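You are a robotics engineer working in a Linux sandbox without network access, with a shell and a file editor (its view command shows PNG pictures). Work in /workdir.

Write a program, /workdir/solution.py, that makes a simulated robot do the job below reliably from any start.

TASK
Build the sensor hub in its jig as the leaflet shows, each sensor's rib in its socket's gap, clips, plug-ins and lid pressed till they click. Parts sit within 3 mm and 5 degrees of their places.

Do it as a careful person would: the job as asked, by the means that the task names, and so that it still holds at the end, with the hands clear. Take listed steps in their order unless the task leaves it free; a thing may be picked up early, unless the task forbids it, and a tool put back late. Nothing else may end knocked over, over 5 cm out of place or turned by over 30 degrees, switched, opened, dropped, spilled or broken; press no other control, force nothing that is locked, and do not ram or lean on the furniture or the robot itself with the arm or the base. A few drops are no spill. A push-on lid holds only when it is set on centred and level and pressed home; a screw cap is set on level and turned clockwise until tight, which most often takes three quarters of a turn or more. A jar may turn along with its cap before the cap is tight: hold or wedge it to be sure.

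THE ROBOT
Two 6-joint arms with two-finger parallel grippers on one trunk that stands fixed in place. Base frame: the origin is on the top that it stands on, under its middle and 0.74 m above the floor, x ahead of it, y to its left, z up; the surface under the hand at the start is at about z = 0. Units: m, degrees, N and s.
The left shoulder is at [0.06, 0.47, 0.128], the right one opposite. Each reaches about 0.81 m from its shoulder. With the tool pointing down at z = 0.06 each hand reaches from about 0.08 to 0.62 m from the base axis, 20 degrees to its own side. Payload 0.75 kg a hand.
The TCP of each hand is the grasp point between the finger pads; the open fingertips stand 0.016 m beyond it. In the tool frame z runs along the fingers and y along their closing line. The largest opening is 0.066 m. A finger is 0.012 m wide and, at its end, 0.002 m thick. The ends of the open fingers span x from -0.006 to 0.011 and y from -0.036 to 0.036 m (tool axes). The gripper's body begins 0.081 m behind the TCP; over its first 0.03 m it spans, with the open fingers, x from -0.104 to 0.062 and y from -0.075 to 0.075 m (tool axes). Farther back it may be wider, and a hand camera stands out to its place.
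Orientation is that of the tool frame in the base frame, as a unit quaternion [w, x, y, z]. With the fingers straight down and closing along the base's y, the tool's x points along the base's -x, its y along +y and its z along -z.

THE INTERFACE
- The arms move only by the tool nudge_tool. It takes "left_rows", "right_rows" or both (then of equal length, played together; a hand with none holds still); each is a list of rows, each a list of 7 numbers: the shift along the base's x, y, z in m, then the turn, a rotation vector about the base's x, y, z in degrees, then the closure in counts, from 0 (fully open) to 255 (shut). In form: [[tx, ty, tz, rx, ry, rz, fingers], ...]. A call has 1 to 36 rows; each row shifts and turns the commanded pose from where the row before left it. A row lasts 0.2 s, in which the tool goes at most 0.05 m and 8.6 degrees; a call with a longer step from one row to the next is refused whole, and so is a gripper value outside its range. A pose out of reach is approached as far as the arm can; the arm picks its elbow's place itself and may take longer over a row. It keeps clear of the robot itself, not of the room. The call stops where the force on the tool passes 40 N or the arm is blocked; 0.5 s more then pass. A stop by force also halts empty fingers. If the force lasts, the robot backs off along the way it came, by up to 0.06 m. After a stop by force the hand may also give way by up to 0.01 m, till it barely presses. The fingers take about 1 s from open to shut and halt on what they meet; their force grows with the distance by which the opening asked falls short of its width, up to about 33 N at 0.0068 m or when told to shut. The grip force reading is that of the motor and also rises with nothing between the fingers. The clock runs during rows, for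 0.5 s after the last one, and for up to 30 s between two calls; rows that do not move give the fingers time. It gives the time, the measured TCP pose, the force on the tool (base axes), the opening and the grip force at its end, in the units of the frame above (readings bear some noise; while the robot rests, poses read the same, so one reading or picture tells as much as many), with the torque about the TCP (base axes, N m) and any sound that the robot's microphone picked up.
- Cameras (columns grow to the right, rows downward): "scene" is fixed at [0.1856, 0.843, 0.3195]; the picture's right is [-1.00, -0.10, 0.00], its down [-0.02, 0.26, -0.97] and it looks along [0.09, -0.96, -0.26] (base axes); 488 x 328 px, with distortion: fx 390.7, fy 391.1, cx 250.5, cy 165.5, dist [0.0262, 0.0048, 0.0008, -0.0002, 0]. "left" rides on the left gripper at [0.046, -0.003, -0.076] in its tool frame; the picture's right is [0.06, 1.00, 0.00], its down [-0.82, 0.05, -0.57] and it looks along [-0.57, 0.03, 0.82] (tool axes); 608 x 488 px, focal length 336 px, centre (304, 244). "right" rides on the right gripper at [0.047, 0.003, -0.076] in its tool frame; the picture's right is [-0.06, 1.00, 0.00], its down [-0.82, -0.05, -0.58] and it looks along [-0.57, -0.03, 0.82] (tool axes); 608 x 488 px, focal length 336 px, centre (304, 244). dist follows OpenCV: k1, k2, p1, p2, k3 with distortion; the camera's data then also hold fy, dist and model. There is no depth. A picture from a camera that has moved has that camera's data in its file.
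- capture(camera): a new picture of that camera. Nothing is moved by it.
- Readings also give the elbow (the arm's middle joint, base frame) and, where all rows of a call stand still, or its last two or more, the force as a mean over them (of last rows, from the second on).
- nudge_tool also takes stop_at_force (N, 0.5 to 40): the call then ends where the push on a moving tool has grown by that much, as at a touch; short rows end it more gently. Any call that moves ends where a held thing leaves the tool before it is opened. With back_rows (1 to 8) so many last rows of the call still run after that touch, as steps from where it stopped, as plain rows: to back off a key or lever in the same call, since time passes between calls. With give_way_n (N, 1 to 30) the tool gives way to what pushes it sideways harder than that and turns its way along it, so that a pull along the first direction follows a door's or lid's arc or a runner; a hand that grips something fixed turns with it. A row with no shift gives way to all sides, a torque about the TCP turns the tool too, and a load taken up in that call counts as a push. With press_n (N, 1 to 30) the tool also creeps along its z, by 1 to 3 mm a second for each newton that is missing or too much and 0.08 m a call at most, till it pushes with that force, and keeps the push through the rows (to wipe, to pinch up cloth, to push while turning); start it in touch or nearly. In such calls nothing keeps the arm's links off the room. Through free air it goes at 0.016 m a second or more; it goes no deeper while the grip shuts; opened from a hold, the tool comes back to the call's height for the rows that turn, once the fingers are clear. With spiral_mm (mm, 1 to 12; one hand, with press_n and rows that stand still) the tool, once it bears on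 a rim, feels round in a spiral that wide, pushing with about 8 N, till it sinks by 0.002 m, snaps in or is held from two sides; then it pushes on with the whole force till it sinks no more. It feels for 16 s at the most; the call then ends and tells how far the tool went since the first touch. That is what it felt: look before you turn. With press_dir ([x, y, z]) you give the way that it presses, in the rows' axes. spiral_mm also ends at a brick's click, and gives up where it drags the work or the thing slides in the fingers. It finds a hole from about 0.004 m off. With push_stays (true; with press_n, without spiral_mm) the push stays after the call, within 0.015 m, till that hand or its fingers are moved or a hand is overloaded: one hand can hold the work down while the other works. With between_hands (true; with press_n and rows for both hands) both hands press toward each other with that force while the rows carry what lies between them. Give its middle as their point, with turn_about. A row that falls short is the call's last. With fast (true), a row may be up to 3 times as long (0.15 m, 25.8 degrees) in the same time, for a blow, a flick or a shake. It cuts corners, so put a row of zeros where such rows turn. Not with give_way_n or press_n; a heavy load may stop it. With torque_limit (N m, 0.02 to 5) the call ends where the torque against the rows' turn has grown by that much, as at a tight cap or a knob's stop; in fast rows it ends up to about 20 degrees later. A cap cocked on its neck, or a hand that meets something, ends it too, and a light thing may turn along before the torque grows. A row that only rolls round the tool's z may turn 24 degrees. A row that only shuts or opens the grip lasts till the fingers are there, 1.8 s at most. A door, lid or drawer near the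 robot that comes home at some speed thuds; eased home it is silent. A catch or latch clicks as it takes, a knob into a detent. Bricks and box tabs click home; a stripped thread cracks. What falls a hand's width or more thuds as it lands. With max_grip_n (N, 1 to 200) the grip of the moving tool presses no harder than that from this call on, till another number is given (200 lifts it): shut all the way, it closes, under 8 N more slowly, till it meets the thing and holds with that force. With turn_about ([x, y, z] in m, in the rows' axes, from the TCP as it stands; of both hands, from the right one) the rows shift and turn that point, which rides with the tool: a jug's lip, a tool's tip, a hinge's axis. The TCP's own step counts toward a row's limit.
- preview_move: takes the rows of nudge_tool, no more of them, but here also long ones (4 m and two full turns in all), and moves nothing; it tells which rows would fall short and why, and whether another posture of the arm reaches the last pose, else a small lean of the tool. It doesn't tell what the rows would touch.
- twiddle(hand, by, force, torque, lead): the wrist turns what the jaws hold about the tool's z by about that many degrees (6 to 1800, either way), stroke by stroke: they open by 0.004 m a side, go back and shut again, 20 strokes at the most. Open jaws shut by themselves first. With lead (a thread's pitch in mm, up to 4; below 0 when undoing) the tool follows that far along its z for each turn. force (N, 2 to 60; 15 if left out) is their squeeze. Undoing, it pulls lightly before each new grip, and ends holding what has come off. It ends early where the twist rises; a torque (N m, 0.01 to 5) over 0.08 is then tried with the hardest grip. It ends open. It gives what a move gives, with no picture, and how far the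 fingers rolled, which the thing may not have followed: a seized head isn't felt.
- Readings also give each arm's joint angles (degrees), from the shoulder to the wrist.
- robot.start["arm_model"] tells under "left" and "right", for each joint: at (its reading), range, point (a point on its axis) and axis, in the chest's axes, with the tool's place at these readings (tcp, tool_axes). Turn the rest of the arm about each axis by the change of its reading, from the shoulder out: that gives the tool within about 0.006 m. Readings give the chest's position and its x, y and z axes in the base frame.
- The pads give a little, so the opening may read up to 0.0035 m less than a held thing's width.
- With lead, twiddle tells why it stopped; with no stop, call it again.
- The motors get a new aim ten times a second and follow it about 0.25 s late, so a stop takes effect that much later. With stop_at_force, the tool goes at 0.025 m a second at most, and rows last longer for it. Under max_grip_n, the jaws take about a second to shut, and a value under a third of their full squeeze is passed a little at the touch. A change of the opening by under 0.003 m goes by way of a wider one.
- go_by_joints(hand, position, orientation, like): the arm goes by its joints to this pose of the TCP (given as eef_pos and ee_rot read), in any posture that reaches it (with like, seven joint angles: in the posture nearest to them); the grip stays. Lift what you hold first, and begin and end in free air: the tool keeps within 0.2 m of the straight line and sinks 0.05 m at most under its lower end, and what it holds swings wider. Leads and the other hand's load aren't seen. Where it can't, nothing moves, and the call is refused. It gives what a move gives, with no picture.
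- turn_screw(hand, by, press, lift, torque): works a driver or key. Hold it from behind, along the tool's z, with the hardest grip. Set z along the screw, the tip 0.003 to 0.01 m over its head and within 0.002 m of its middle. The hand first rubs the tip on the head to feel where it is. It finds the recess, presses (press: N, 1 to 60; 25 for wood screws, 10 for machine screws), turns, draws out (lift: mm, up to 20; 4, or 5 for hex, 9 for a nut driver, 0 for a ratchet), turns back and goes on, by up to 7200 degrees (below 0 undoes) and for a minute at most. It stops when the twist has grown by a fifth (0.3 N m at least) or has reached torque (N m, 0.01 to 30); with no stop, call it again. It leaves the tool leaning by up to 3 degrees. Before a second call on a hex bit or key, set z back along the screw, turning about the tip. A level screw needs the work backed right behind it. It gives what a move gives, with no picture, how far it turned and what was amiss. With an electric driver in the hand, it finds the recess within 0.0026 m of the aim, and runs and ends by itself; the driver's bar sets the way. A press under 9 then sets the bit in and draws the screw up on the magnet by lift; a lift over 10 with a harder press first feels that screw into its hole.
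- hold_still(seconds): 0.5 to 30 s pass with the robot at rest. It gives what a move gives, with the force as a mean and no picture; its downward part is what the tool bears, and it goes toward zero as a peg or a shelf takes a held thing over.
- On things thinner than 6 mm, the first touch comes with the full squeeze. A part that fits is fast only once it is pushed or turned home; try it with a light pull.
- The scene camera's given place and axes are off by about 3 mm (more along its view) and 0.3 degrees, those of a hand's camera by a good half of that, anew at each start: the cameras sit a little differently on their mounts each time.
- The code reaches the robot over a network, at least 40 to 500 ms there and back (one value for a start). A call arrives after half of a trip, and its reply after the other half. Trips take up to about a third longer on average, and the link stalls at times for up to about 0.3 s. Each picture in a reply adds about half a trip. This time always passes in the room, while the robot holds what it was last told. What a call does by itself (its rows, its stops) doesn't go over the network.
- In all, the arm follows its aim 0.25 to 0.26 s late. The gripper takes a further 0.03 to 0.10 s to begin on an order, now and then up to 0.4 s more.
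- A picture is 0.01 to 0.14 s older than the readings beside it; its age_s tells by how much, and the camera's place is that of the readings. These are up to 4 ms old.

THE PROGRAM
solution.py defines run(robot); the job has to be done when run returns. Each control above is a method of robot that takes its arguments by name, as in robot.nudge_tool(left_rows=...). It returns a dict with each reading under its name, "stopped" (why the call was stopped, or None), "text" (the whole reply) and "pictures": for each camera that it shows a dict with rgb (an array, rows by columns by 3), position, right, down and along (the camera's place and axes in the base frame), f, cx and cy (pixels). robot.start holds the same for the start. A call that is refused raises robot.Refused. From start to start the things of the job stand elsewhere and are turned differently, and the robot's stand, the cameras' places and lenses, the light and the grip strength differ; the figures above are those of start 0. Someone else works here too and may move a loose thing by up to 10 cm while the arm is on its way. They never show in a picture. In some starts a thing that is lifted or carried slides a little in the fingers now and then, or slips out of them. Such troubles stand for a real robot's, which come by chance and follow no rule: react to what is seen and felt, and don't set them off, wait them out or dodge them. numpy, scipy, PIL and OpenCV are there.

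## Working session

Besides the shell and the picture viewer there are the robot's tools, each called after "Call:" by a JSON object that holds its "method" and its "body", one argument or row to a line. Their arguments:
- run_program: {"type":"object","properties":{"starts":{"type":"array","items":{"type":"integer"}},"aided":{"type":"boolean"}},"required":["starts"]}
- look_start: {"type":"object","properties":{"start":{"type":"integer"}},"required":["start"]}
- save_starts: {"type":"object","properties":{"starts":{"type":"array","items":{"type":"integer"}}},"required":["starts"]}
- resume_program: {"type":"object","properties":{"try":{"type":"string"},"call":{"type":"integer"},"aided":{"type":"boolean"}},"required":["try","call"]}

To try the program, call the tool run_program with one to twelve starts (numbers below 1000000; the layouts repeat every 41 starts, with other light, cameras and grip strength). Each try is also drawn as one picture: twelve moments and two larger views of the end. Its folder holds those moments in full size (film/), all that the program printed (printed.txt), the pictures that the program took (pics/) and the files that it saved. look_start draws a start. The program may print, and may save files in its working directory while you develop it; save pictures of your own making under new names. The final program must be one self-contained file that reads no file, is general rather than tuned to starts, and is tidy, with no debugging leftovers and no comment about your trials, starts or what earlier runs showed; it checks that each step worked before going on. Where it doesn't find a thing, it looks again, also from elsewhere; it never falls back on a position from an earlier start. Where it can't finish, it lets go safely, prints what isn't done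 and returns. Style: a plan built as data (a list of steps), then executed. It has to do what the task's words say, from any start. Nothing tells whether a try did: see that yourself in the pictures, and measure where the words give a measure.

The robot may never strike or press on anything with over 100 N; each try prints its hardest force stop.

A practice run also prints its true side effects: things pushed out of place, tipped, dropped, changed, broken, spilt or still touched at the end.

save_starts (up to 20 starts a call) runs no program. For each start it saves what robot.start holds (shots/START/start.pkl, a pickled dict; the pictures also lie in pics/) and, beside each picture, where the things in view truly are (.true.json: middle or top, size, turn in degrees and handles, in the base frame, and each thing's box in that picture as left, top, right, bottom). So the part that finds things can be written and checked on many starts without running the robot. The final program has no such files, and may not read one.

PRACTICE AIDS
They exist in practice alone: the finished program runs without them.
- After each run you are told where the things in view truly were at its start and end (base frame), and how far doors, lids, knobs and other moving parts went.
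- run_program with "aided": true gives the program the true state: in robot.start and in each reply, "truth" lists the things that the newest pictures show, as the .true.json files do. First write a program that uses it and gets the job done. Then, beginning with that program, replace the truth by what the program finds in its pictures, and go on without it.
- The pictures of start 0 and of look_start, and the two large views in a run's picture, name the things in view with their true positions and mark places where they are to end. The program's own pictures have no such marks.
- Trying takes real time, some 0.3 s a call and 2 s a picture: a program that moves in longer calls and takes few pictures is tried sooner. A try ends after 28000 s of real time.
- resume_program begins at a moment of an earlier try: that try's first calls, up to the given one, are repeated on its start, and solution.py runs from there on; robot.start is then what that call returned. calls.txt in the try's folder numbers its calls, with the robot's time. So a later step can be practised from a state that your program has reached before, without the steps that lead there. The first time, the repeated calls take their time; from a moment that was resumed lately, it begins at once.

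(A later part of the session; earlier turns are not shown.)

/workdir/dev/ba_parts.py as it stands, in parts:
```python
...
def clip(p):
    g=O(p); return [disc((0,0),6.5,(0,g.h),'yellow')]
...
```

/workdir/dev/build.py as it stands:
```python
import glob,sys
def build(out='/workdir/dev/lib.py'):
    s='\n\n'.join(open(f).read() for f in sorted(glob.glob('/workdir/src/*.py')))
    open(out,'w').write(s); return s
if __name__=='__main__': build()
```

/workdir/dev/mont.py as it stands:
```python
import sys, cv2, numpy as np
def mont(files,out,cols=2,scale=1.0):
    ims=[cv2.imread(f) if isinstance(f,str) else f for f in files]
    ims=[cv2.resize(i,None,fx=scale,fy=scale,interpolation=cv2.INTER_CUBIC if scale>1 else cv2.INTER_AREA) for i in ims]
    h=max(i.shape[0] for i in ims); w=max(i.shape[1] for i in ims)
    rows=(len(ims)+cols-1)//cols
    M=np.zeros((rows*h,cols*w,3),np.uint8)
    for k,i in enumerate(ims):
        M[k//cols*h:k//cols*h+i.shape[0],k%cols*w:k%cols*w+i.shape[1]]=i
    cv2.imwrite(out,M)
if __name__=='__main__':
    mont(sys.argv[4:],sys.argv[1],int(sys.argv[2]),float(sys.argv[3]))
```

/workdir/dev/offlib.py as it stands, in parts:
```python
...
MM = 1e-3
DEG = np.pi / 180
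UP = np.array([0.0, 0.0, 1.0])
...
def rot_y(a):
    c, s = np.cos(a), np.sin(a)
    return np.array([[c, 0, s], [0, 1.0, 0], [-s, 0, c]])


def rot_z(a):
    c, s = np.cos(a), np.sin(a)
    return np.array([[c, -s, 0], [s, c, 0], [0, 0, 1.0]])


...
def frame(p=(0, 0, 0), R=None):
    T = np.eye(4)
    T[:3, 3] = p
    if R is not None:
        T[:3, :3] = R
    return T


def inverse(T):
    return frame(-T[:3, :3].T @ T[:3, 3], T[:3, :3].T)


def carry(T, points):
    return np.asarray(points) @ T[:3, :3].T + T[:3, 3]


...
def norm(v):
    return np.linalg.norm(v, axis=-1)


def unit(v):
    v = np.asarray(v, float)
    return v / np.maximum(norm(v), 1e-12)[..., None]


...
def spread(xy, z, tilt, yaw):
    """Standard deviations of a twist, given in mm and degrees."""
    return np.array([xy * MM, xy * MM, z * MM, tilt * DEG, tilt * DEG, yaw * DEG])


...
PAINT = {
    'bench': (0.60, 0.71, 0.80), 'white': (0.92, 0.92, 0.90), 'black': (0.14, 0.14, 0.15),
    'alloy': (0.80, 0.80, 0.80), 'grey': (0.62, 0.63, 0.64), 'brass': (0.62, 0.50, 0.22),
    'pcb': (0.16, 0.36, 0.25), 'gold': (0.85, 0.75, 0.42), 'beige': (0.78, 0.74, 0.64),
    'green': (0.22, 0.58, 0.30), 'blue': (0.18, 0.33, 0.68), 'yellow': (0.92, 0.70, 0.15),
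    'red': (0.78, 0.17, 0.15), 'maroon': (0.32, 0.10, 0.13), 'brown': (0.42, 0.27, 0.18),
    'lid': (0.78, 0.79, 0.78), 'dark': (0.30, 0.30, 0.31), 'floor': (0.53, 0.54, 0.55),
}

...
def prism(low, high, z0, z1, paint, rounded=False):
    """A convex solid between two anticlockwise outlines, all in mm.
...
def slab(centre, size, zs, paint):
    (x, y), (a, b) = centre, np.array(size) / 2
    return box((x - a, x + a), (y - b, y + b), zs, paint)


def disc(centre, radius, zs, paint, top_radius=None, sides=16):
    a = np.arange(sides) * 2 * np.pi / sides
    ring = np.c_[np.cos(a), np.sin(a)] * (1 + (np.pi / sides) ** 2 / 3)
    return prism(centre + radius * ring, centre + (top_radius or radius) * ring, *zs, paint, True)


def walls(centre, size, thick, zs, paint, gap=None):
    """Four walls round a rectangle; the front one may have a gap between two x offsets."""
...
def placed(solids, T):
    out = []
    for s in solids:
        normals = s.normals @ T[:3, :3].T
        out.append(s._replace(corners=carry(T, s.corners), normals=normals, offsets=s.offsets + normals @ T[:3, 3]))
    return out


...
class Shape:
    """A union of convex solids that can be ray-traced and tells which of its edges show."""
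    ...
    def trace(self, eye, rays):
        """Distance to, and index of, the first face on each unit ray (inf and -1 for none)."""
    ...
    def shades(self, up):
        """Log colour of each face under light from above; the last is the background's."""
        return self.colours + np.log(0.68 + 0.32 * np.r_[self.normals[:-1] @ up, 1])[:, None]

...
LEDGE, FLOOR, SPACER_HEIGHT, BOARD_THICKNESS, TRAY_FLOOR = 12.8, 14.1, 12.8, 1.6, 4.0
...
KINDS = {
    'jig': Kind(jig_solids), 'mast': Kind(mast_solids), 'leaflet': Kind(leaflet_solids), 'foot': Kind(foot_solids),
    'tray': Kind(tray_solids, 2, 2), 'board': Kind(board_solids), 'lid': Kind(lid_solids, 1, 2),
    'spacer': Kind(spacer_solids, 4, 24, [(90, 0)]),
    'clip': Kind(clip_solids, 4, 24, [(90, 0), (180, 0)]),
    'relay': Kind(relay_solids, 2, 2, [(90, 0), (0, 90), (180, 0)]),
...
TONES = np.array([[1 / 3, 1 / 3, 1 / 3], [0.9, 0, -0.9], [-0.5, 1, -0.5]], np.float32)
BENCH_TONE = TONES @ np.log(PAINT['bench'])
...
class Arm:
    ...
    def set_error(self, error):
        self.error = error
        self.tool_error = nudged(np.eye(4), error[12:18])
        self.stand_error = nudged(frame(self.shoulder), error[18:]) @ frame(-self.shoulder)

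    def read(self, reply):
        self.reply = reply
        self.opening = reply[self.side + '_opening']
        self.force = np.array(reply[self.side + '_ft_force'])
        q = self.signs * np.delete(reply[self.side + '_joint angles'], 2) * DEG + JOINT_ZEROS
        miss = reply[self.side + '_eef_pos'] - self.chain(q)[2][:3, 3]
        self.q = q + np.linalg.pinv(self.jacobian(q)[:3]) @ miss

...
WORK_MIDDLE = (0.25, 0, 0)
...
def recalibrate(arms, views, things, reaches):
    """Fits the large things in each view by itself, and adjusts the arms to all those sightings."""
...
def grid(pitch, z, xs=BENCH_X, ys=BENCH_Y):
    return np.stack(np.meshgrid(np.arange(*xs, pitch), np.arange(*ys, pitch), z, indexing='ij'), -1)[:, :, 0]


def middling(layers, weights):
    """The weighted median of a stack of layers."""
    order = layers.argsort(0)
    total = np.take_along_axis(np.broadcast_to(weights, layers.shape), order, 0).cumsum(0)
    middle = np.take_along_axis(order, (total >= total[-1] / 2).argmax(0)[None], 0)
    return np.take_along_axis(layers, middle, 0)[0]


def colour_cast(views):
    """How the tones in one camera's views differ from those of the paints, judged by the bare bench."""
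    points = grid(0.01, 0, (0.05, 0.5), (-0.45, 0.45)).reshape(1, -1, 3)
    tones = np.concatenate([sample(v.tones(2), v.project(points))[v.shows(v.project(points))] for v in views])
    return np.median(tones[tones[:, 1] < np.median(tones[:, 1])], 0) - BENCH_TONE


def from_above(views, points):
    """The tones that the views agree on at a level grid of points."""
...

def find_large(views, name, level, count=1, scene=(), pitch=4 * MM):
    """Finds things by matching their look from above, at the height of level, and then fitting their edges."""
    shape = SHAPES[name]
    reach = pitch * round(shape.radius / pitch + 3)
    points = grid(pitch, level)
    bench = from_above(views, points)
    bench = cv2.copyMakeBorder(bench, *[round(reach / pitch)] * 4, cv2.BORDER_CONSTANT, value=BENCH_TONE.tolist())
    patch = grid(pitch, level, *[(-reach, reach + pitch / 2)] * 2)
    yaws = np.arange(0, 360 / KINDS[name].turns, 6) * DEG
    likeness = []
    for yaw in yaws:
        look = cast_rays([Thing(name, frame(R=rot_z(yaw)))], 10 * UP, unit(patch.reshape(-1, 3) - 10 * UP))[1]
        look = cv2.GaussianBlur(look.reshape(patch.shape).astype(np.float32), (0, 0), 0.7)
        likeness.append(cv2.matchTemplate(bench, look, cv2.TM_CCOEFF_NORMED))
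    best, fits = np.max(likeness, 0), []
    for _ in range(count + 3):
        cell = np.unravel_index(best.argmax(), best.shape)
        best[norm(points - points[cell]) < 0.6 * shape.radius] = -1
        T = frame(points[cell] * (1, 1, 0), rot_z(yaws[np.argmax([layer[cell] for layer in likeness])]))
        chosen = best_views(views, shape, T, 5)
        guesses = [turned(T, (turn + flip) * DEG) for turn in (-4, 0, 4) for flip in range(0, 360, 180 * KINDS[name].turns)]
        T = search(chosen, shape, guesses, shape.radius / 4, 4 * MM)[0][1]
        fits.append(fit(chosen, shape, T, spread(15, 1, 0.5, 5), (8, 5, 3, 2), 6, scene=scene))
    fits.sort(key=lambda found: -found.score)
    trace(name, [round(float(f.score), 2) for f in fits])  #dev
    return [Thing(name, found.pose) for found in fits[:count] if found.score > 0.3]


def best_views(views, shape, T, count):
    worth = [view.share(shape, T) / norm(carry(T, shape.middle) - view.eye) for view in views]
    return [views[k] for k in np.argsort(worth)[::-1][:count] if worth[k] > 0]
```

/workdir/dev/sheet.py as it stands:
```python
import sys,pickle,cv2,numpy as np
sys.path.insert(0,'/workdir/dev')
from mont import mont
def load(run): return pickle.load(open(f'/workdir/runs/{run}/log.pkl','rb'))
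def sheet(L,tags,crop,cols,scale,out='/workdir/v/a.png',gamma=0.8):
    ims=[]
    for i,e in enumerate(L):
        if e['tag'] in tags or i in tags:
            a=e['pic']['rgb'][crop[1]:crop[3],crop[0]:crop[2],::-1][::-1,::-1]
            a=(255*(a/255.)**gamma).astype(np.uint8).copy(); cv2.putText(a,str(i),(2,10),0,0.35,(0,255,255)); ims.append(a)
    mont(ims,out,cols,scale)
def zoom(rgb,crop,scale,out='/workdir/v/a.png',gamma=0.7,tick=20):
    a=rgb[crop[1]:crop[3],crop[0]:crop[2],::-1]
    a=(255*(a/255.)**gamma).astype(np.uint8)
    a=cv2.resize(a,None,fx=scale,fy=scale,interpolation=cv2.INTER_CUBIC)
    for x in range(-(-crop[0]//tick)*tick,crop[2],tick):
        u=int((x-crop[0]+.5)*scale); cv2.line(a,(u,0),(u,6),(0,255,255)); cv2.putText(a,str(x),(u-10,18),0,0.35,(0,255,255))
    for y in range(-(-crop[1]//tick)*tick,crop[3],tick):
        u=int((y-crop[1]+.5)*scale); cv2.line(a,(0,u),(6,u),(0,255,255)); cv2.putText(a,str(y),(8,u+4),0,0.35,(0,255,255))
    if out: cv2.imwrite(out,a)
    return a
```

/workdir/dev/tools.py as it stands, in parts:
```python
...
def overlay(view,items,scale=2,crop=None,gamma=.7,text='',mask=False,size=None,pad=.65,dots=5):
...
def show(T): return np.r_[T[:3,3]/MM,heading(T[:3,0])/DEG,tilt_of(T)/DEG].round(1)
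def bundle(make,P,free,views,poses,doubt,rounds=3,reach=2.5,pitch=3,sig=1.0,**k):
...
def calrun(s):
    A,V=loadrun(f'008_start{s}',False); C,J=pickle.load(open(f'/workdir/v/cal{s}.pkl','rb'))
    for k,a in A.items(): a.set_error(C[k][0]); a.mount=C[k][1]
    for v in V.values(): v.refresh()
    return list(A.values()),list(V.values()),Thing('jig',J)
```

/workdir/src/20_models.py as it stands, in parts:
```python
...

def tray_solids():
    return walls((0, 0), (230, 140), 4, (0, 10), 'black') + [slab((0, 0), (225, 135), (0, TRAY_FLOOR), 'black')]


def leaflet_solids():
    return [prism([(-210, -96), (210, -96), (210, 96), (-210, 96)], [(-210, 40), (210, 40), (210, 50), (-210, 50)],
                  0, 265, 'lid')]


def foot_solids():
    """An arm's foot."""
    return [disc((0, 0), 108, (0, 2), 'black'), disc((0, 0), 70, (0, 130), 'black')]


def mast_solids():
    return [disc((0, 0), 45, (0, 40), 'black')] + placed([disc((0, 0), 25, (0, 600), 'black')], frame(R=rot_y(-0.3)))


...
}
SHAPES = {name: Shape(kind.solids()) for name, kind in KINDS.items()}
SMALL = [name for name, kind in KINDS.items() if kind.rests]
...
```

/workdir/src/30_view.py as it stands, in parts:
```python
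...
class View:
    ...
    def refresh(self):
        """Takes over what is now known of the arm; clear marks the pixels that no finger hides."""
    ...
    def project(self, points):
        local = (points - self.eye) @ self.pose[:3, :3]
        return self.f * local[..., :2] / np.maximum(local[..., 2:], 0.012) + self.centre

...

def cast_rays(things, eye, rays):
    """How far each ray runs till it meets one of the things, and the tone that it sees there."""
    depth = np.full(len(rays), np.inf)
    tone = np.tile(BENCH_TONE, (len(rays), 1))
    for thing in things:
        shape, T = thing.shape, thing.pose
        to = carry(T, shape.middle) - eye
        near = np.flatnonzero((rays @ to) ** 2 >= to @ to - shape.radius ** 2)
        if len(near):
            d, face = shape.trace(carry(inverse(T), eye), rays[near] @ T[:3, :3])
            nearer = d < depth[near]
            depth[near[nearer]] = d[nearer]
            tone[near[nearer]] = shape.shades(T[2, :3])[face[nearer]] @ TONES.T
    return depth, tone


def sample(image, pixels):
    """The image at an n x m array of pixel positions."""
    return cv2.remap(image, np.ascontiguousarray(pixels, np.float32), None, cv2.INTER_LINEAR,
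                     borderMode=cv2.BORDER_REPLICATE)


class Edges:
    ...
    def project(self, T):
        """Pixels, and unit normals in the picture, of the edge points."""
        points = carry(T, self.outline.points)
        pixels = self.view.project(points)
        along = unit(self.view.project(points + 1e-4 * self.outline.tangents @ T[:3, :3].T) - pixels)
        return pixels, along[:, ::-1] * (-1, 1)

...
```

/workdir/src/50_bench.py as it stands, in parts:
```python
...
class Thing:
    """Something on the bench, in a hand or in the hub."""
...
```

View /workdir/v/a.png

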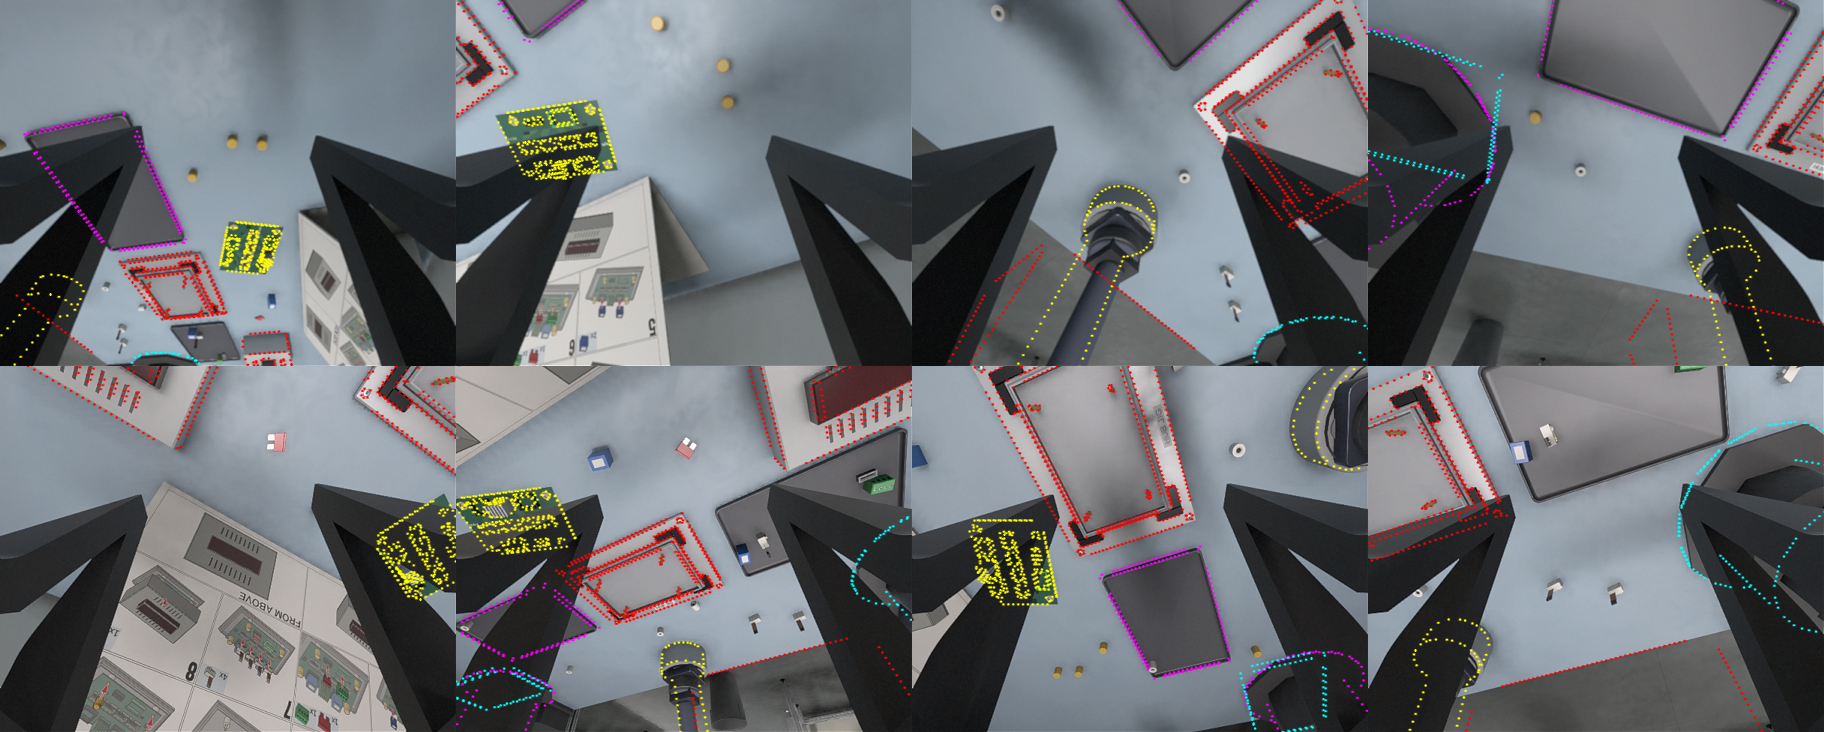

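```bash
cd /workdir/dev; cat > t.py <<'EOF'
from tools import *
O=lambda p:type('o',(),p)
lib.PAINT['tray']=(.33,.33,.35); lib.PAINT['card']=(.55,.52,.45)
def tray(p):
    g=O(p); return walls((0,0),(g.a,g.b),g.t,(0,g.h),'black')+[slab((0,0),(224,134),(0,4),'tray')]
def leaf(p):
    g=O(p); return [prism([(-g.w, -96), (g.w, -96), (g.w, g.b), (-g.w, g.b)], [(-g.w, g.y), (g.w, g.y), (g.w, g.y2), (-g.w, g.y2)],0, 265, 'lid')]
ims=[]
for s,tp,lp in ((27,(292.2,-266.4,89.7),(659.5,16.2,-89.6)),(38,(293.9,-261.4,90.7),(653.8,15.5,-85.9))):
    arms,views,jig=calrun(s)
    for make,P,p in ((tray,dict(a=230,b=140,t=4,h=10),tp),(leaf,dict(w=210,b=96,y=40,y2=50),lp)):
        T=frame((p[0]*MM,p[1]*MM,0),rot_z(p[2]*DEG)); vs=best_views(views,Shape(make(P)),T,8)
        for reach in (10,5,2): P,poses=bundle(make,P,list(P),vs,[T]*len(vs),spread(3,1,.2,.5),4,reach if make is leaf else 2.5,sig=5)
        if s==38: ims+=[overlay(vs[i],[(Shape(make(P)),poses[i])],1,dots=9) for i in (0,1,2)]
mont(ims,'../v/a.png',3)
EOF
python3 t.py | grep -v scores
```

```text
a=229.93(±0.3), b=139.98(±0.2), t=4.65, h=7.77(±0.2)
a=230.35(±0.3), b=139.94(±0.2), t=5.27, h=7.62(±0.2)
a=230.34(±0.3), b=139.94(±0.2), t=5.46, h=7.67(±0.2)
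w=212.93(±0.7), b=72.44(±3.3), y=54.31(±2.2), y2=24.86(±4.4)
w=212.87(±0.7), b=73.94(±3.7), y=53.82(±2.2), y2=22.22(±4.7)
w=212.73(±0.8), b=72.58(±4.0), y=54.99(±2.5), y2=21.77(±4.8)
a=230.02(±0.3), b=139.67(±0.2), t=5.01, h=7.56(±0.2)
a=230.17(±0.3), b=139.28(±0.2), t=5.43, h=7.54(±0.2)
a=230.15(±0.3), b=139.28(±0.2), t=5.47, h=7.58(±0.2)
w=212.23(±1.2), b=111.04(±3.8), y=47.34(±2.2), y2=67.25(±4.3)
w=212.41(±1.2), b=113.28(±4.3), y=50.41(±2.3), y2=69.25(±4.8)
w=212.99(±1.2), b=113.44(±4.2), y=53.02(±2.6), y2=68.86(±4.3)
```

View /workdir/v/a.png

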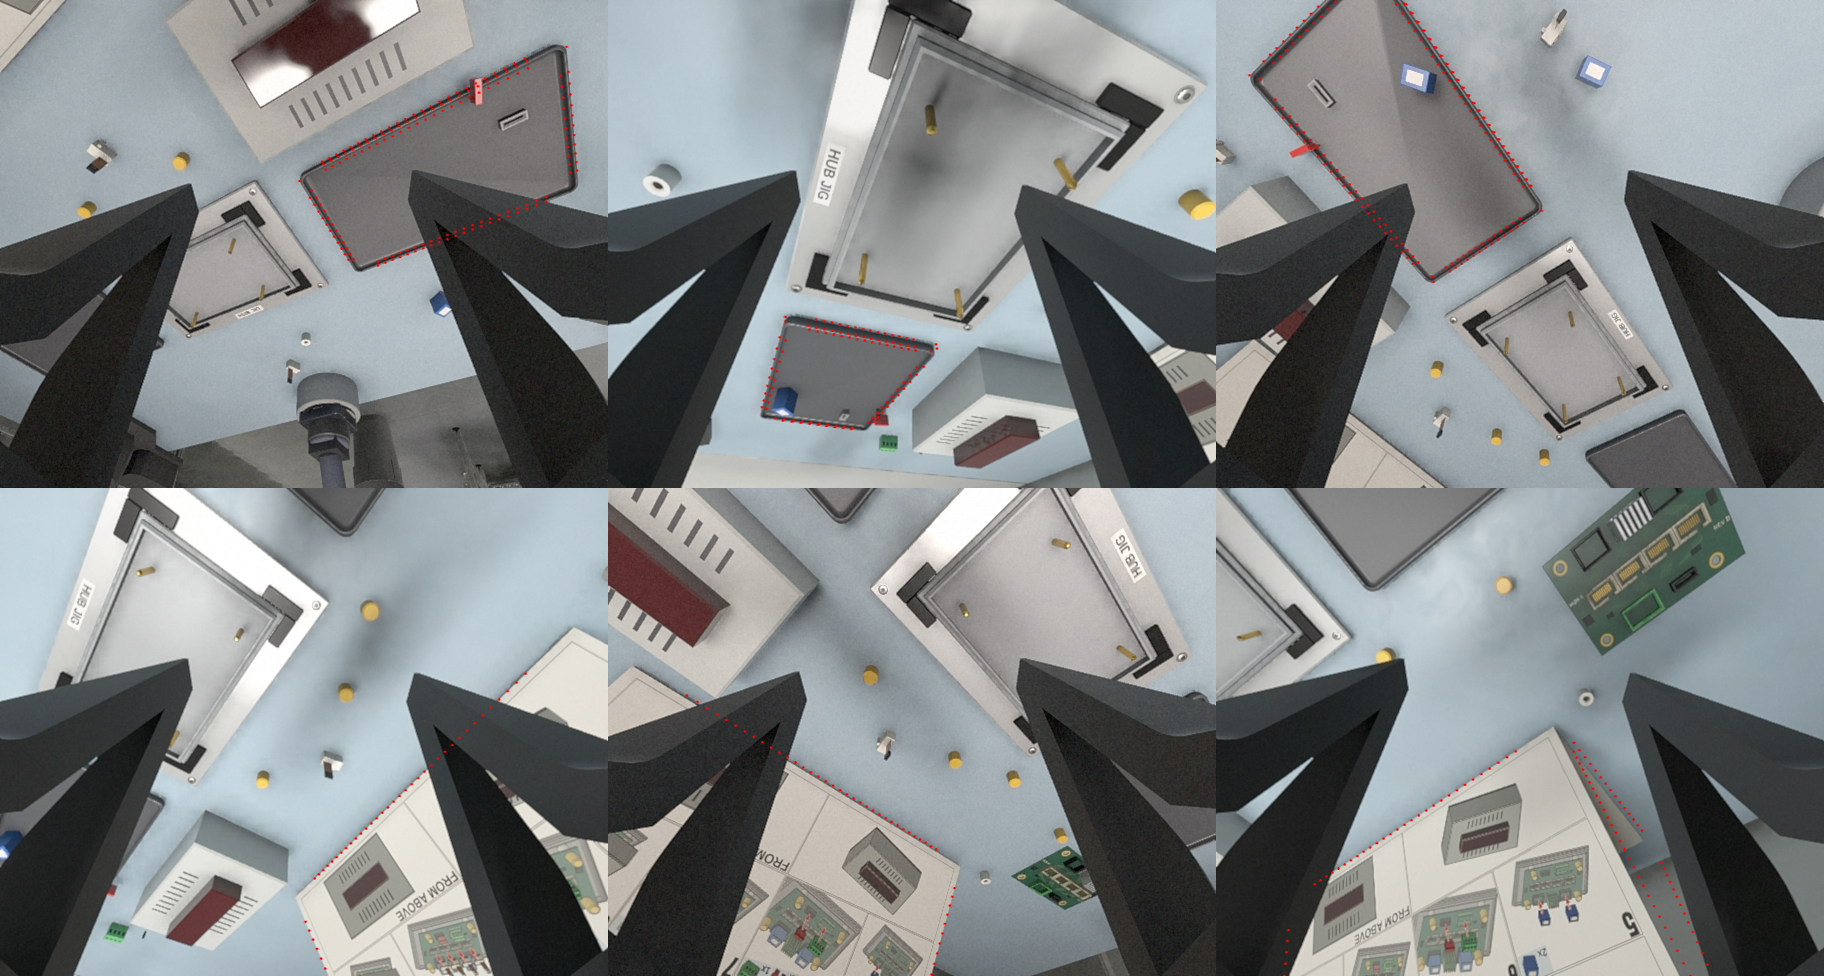

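```bash
cd /workdir; python3 - <<'EOF'
import re
def sub(p,*pairs):
    s=open(p).read()
    for a,b in pairs:
        assert a in s,(p,a); s=s.replace(a,b)
    open(p,'w').write(s)
open('/workdir/dev/ed.py','w').write('''import glob
def path(p): return glob.glob(f'/workdir/src/*{p}*.py')[0]
def sub(p,*pairs):
    p=path(p); s=open(p).read()
    for a,b in pairs:
        assert s.count(a)==1,(p,s.count(a),a); s=s.replace(a,b)
    open(p,'w').write(s)
def cut(p,a,b,new):
    """replace from a up to (not including) b"""
    p=path(p); s=open(p).read(); assert s.count(a)==1,(p,s.count(a),a); i=s.index(a); j=s.index(b,i+len(a)) if b else len(s)
    open(p,'w').write(s[:i]+new+s[j:])
def add(p,new): open(path(p),'a').write(new)
''')
EOF
cd dev; python3 - <<'EOF'
from ed import *
sub('solids',("'floor': (0.53, 0.54, 0.55),","'floor': (0.53, 0.54, 0.55),\n    'tray': (0.33, 0.33, 0.35),"))
cut('models',"def tray_solids","def foot_solids",'''def tray_solids():
    return (walls((0, 0), (230, 140), 5.5, (0, 7.5), 'black') + walls((0, 0), (225.5, 135.5), 1, (7.5, 10), 'black')
            + [slab((0, 0), (224, 134), (0, TRAY_FLOOR), 'tray')])


def leaflet_solids():
    return [prism([(-212, -96), (212, -96), (212, 96), (-212, 96)], [(-212, 52), (212, 52), (212, 60), (-212, 60)],
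                  0, 265, 'lid')]


''')
sub('models',("Shape(kind.solids()) for","Shape(kind.solids(), creases=name != 'tray') for"),
 ("[disc((0, 0), 45, (0, 40), 'black')] + placed([disc((0, 0), 25, (0, 600), 'black')], frame(R=rot_y(-0.3)))",
  "([disc((0, 0), 52, (0, 55), 'black'), disc((-5, 0), 48, (55, 120), 'black', 32)]\n            + placed([disc((0, 0), 22, (0, 400), 'black')], frame((0, 0, 0.06), rot_y(-0.3))))"))
cut('view',"def cast_rays","def sample",'''def cast_rays(things, eye, rays):
    """How far each ray runs till it meets a thing or the bench, and the tone and the normal's rise there."""
    depth = eye[2] / np.maximum(-rays[:, 2], 1e-3)
    tone, rise = np.tile(BENCH_TONE, (len(rays), 1)), np.ones(len(rays))
    for thing in things:
        shape, T = thing.shape, thing.pose
        to = carry(T, shape.middle) - eye
        near = np.flatnonzero((rays @ to) ** 2 >= to @ to - shape.radius ** 2)
        if len(near):
            d, face = shape.trace(carry(inverse(T), eye), rays[near] @ T[:3, :3])
            nearer = d < depth[near]
            hit, face = near[nearer], face[nearer]
            depth[hit], tone[hit], rise[hit] = d[nearer], shape.shades(T[2, :3])[face] @ TONES.T, shape.normals[face] @ T[2, :3]
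    return depth, tone, rise


''')
sub('view',("depth = eye[2] / np.maximum(-rays[:, 2], 1e-3)","depth = np.full(len(rays), np.inf)"),("meets a thing or the bench,","meets one of the things,"))
sub('find',("    bench = from_above(views, points)\n","""    bench = from_above(views, points)
    bench[cv2.dilate(heights(scene, points), np.ones((3, 3))) > 0] = BENCH_TONE
"""),("scene=(), pitch=4 * MM)","scene=(), where=lambda points: True, pitch=4 * MM)"),
("best, fits = np.max(likeness, 0), []","best, fits = np.max(likeness, 0) * where(points), []"),
("def middling",'''def heights(things, points):
    """The height of the topmost surface at each point of the bench."""
    eye = np.add(WORK_MIDDLE, 100 * UP)
    rays = unit(np.reshape(points, (-1, 3)) - eye)
    return np.maximum(eye[2] + rays[:, 2] * cast_rays(things, eye, rays)[0], 0).reshape(np.shape(points)[:-1])


def middling'''))
add('find','''

def oddness(view, things):
    """At half size: how much each pixel differs from the level surface that it should show, and where that can be told."""
    tones = view.tones(1.0)[::2, ::2]
    size = tones.shape[:2]
    rays = view.rays(np.stack(np.meshgrid(*(2 * np.arange(n) for n in size[::-1])), -1))
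    usable = (view.clear[::2, ::2] > 0) & (rays[..., 2] < -0.5)
    _, tone, rise = cast_rays(things, view.eye, rays[usable])
    surface = np.zeros(size, np.float32)
    surface[usable] = np.where(rise > 0.95, np.round(tone[:, 0], 2), 0)
    odd, valid = np.zeros((*size, 3), np.float32), np.zeros(size, np.float32)
    scale = view.f / 2 / view.eye[2]
    window = (2 * int(0.012 * scale) + 1,) * 2
    mean = lambda image: cv2.blur(cv2.blur(image, window), window)
    for value, count in zip(*np.unique(surface[surface != 0], return_counts=True)):
        if count > (0.03 * scale) ** 2:
            weight = inside = cv2.erode((surface == value).astype(np.float32), np.ones((3, 3)))
            for _ in range(3):
                off = tones - mean(tones * weight[..., None]) / (mean(weight) + 1e-6)[..., None]
                weight = inside / (1 + (off * off).sum(2) / 0.01)
            odd += off * inside[..., None]
            valid += inside
    strength = np.minimum(norm(odd * np.float32([0.6, 1, 1])), 0.6)
    blur = lambda image: cv2.GaussianBlur(image, (0, 0), 0.003 * scale)
    return blur(strength) / np.maximum(blur(valid), 0.6), blur(valid)


def odd_spots(views, things, pitch=3 * MM):
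    """Places, oddest first, where the views agree that there is something besides the known things."""
    points = grid(pitch, 0)
    points[..., 2] = heights(things, points) + 6 * MM
    layers, weights = [np.zeros(points.shape[:2])], [np.full(points.shape[:2], 1.0)]
    for view in views:
        odd, valid = sample(np.dstack(oddness(view, things)), view.project(points) / 2).transpose(2, 0, 1)
        layers.append(odd)
        weights.append((valid > 0.45) / norm(points - view.eye) ** 3)
    odd = cv2.GaussianBlur(middling(np.array(layers, np.float32), np.array(weights, np.float32)), (0, 0), 0.8)
    peaks = (odd >= cv2.dilate(odd, np.ones((9, 9)))) & (odd > 0.06)
    order = np.argsort(-odd[peaks])
    return points[peaks][order], odd[peaks][order], odd
''')
EOF
cat >> tools.py <<'EOF'
def bigrun(s):
    arms,views,jig=calrun(s)
    for a in arms: a.cast=colour_cast([v for v in views if v.arm is a])
    f=f'/workdir/v/big{s}.pkl'
    if not os.path.exists(f):
        things=[jig,Thing('mast',np.eye(4))]+[Thing('foot',frame(a.shoulder*(1,1,0))) for a in arms]
        for n,z in (('lid',.05),('board',.003),('tray',.007)): things+=find_large(views,n,z,KINDS[n].count,things)
        things+=find_large(views,'leaflet',0,1,things,lambda p:carry(inverse(jig.pose),p)[...,1]>0)
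        recalibrate(arms,views,things,(4,2,2))
        pickle.dump(([a.error for a in arms],[(t.name,t.pose) for t in things]),open(f,'wb'))
        print(s,*[f'{x.name}{show(x.pose)}' for x in things[6:]])
    E,T=pickle.load(open(f,'rb'))
    for a,e in zip(arms,E): a.set_error(e)
    for v in views: v.refresh()
    return arms,views,[Thing(*t) for t in T]
EOF
cat > t.py <<'EOF'
from tools import *
ims=[]; devlog.QUIET=True
for s in (41,5,9,19,27,29,35,38):
    arms,views,things=bigrun(s); t=time.time()
    P,S,M=odd_spots(views,things); print(len(P),round(time.time()-t,1))
    ims.append(cv2.applyColorMap(np.clip(M[::-1,::-1]*700,0,255).astype(np.uint8),cv2.COLORMAP_INFERNO))
mont(ims,'../v/a.png',4)
EOF
python3 t.py
```

```text
41 tray[254.2 294.4   0.3  96.1   0. ] tray[ 199.9 -261.    -0.3   98.     0.1] leaflet[641.7 116.6   3.5 -89.4   1. ]
127 2.5
5 tray[227.3 274.6   0.1  89.4   0.1] tray[ 214.3 -254.7   -0.3   93.9    0.1] leaflet[-164.1   18.3    1.    89.7    1.1]
128 2.2
9 tray[240.7 211.1  -0.1  89.7   0.1] tray[ 237.1 -317.4   -0.1   89.5    0.1] leaflet[606.3 -95.   -1.  -95.6   0.3]
130 2.5
19 tray[ 292.3 -262.1    0.1   90.7    0.1] tray[282.7 253.8  -0.1  90.2   0.1] leaflet[646.9 -40.4   2.9 -93.1   1. ]
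144 2.4
27 tray[283.5 275.5   0.2  91.2   0. ] tray[ 292.2 -266.    -0.1   89.8    0.1] leaflet[659.5  17.2   2.5 -89.9   1. ]
107 2.5
29 tray[286.6 267.7   0.2  88.4   0.1] tray[ 280.5 -263.6   -0.2   89.8    0.1] leaflet[638.3 -35.2   2.5 -91.4   1.2]
118 2.4
35 tray[250.6 205.1   0.2  91.4   0.1] tray[ 234.4 -314.1   -0.3   77.9    0.1]
181 2.5
38 tray[287.5 269.2   0.2  90.7   0.1] tray[ 294.2 -261.8    0.    90.7    0.1] leaflet[654.   14.4   3.1 -85.6   0.9]
117 2.4
```

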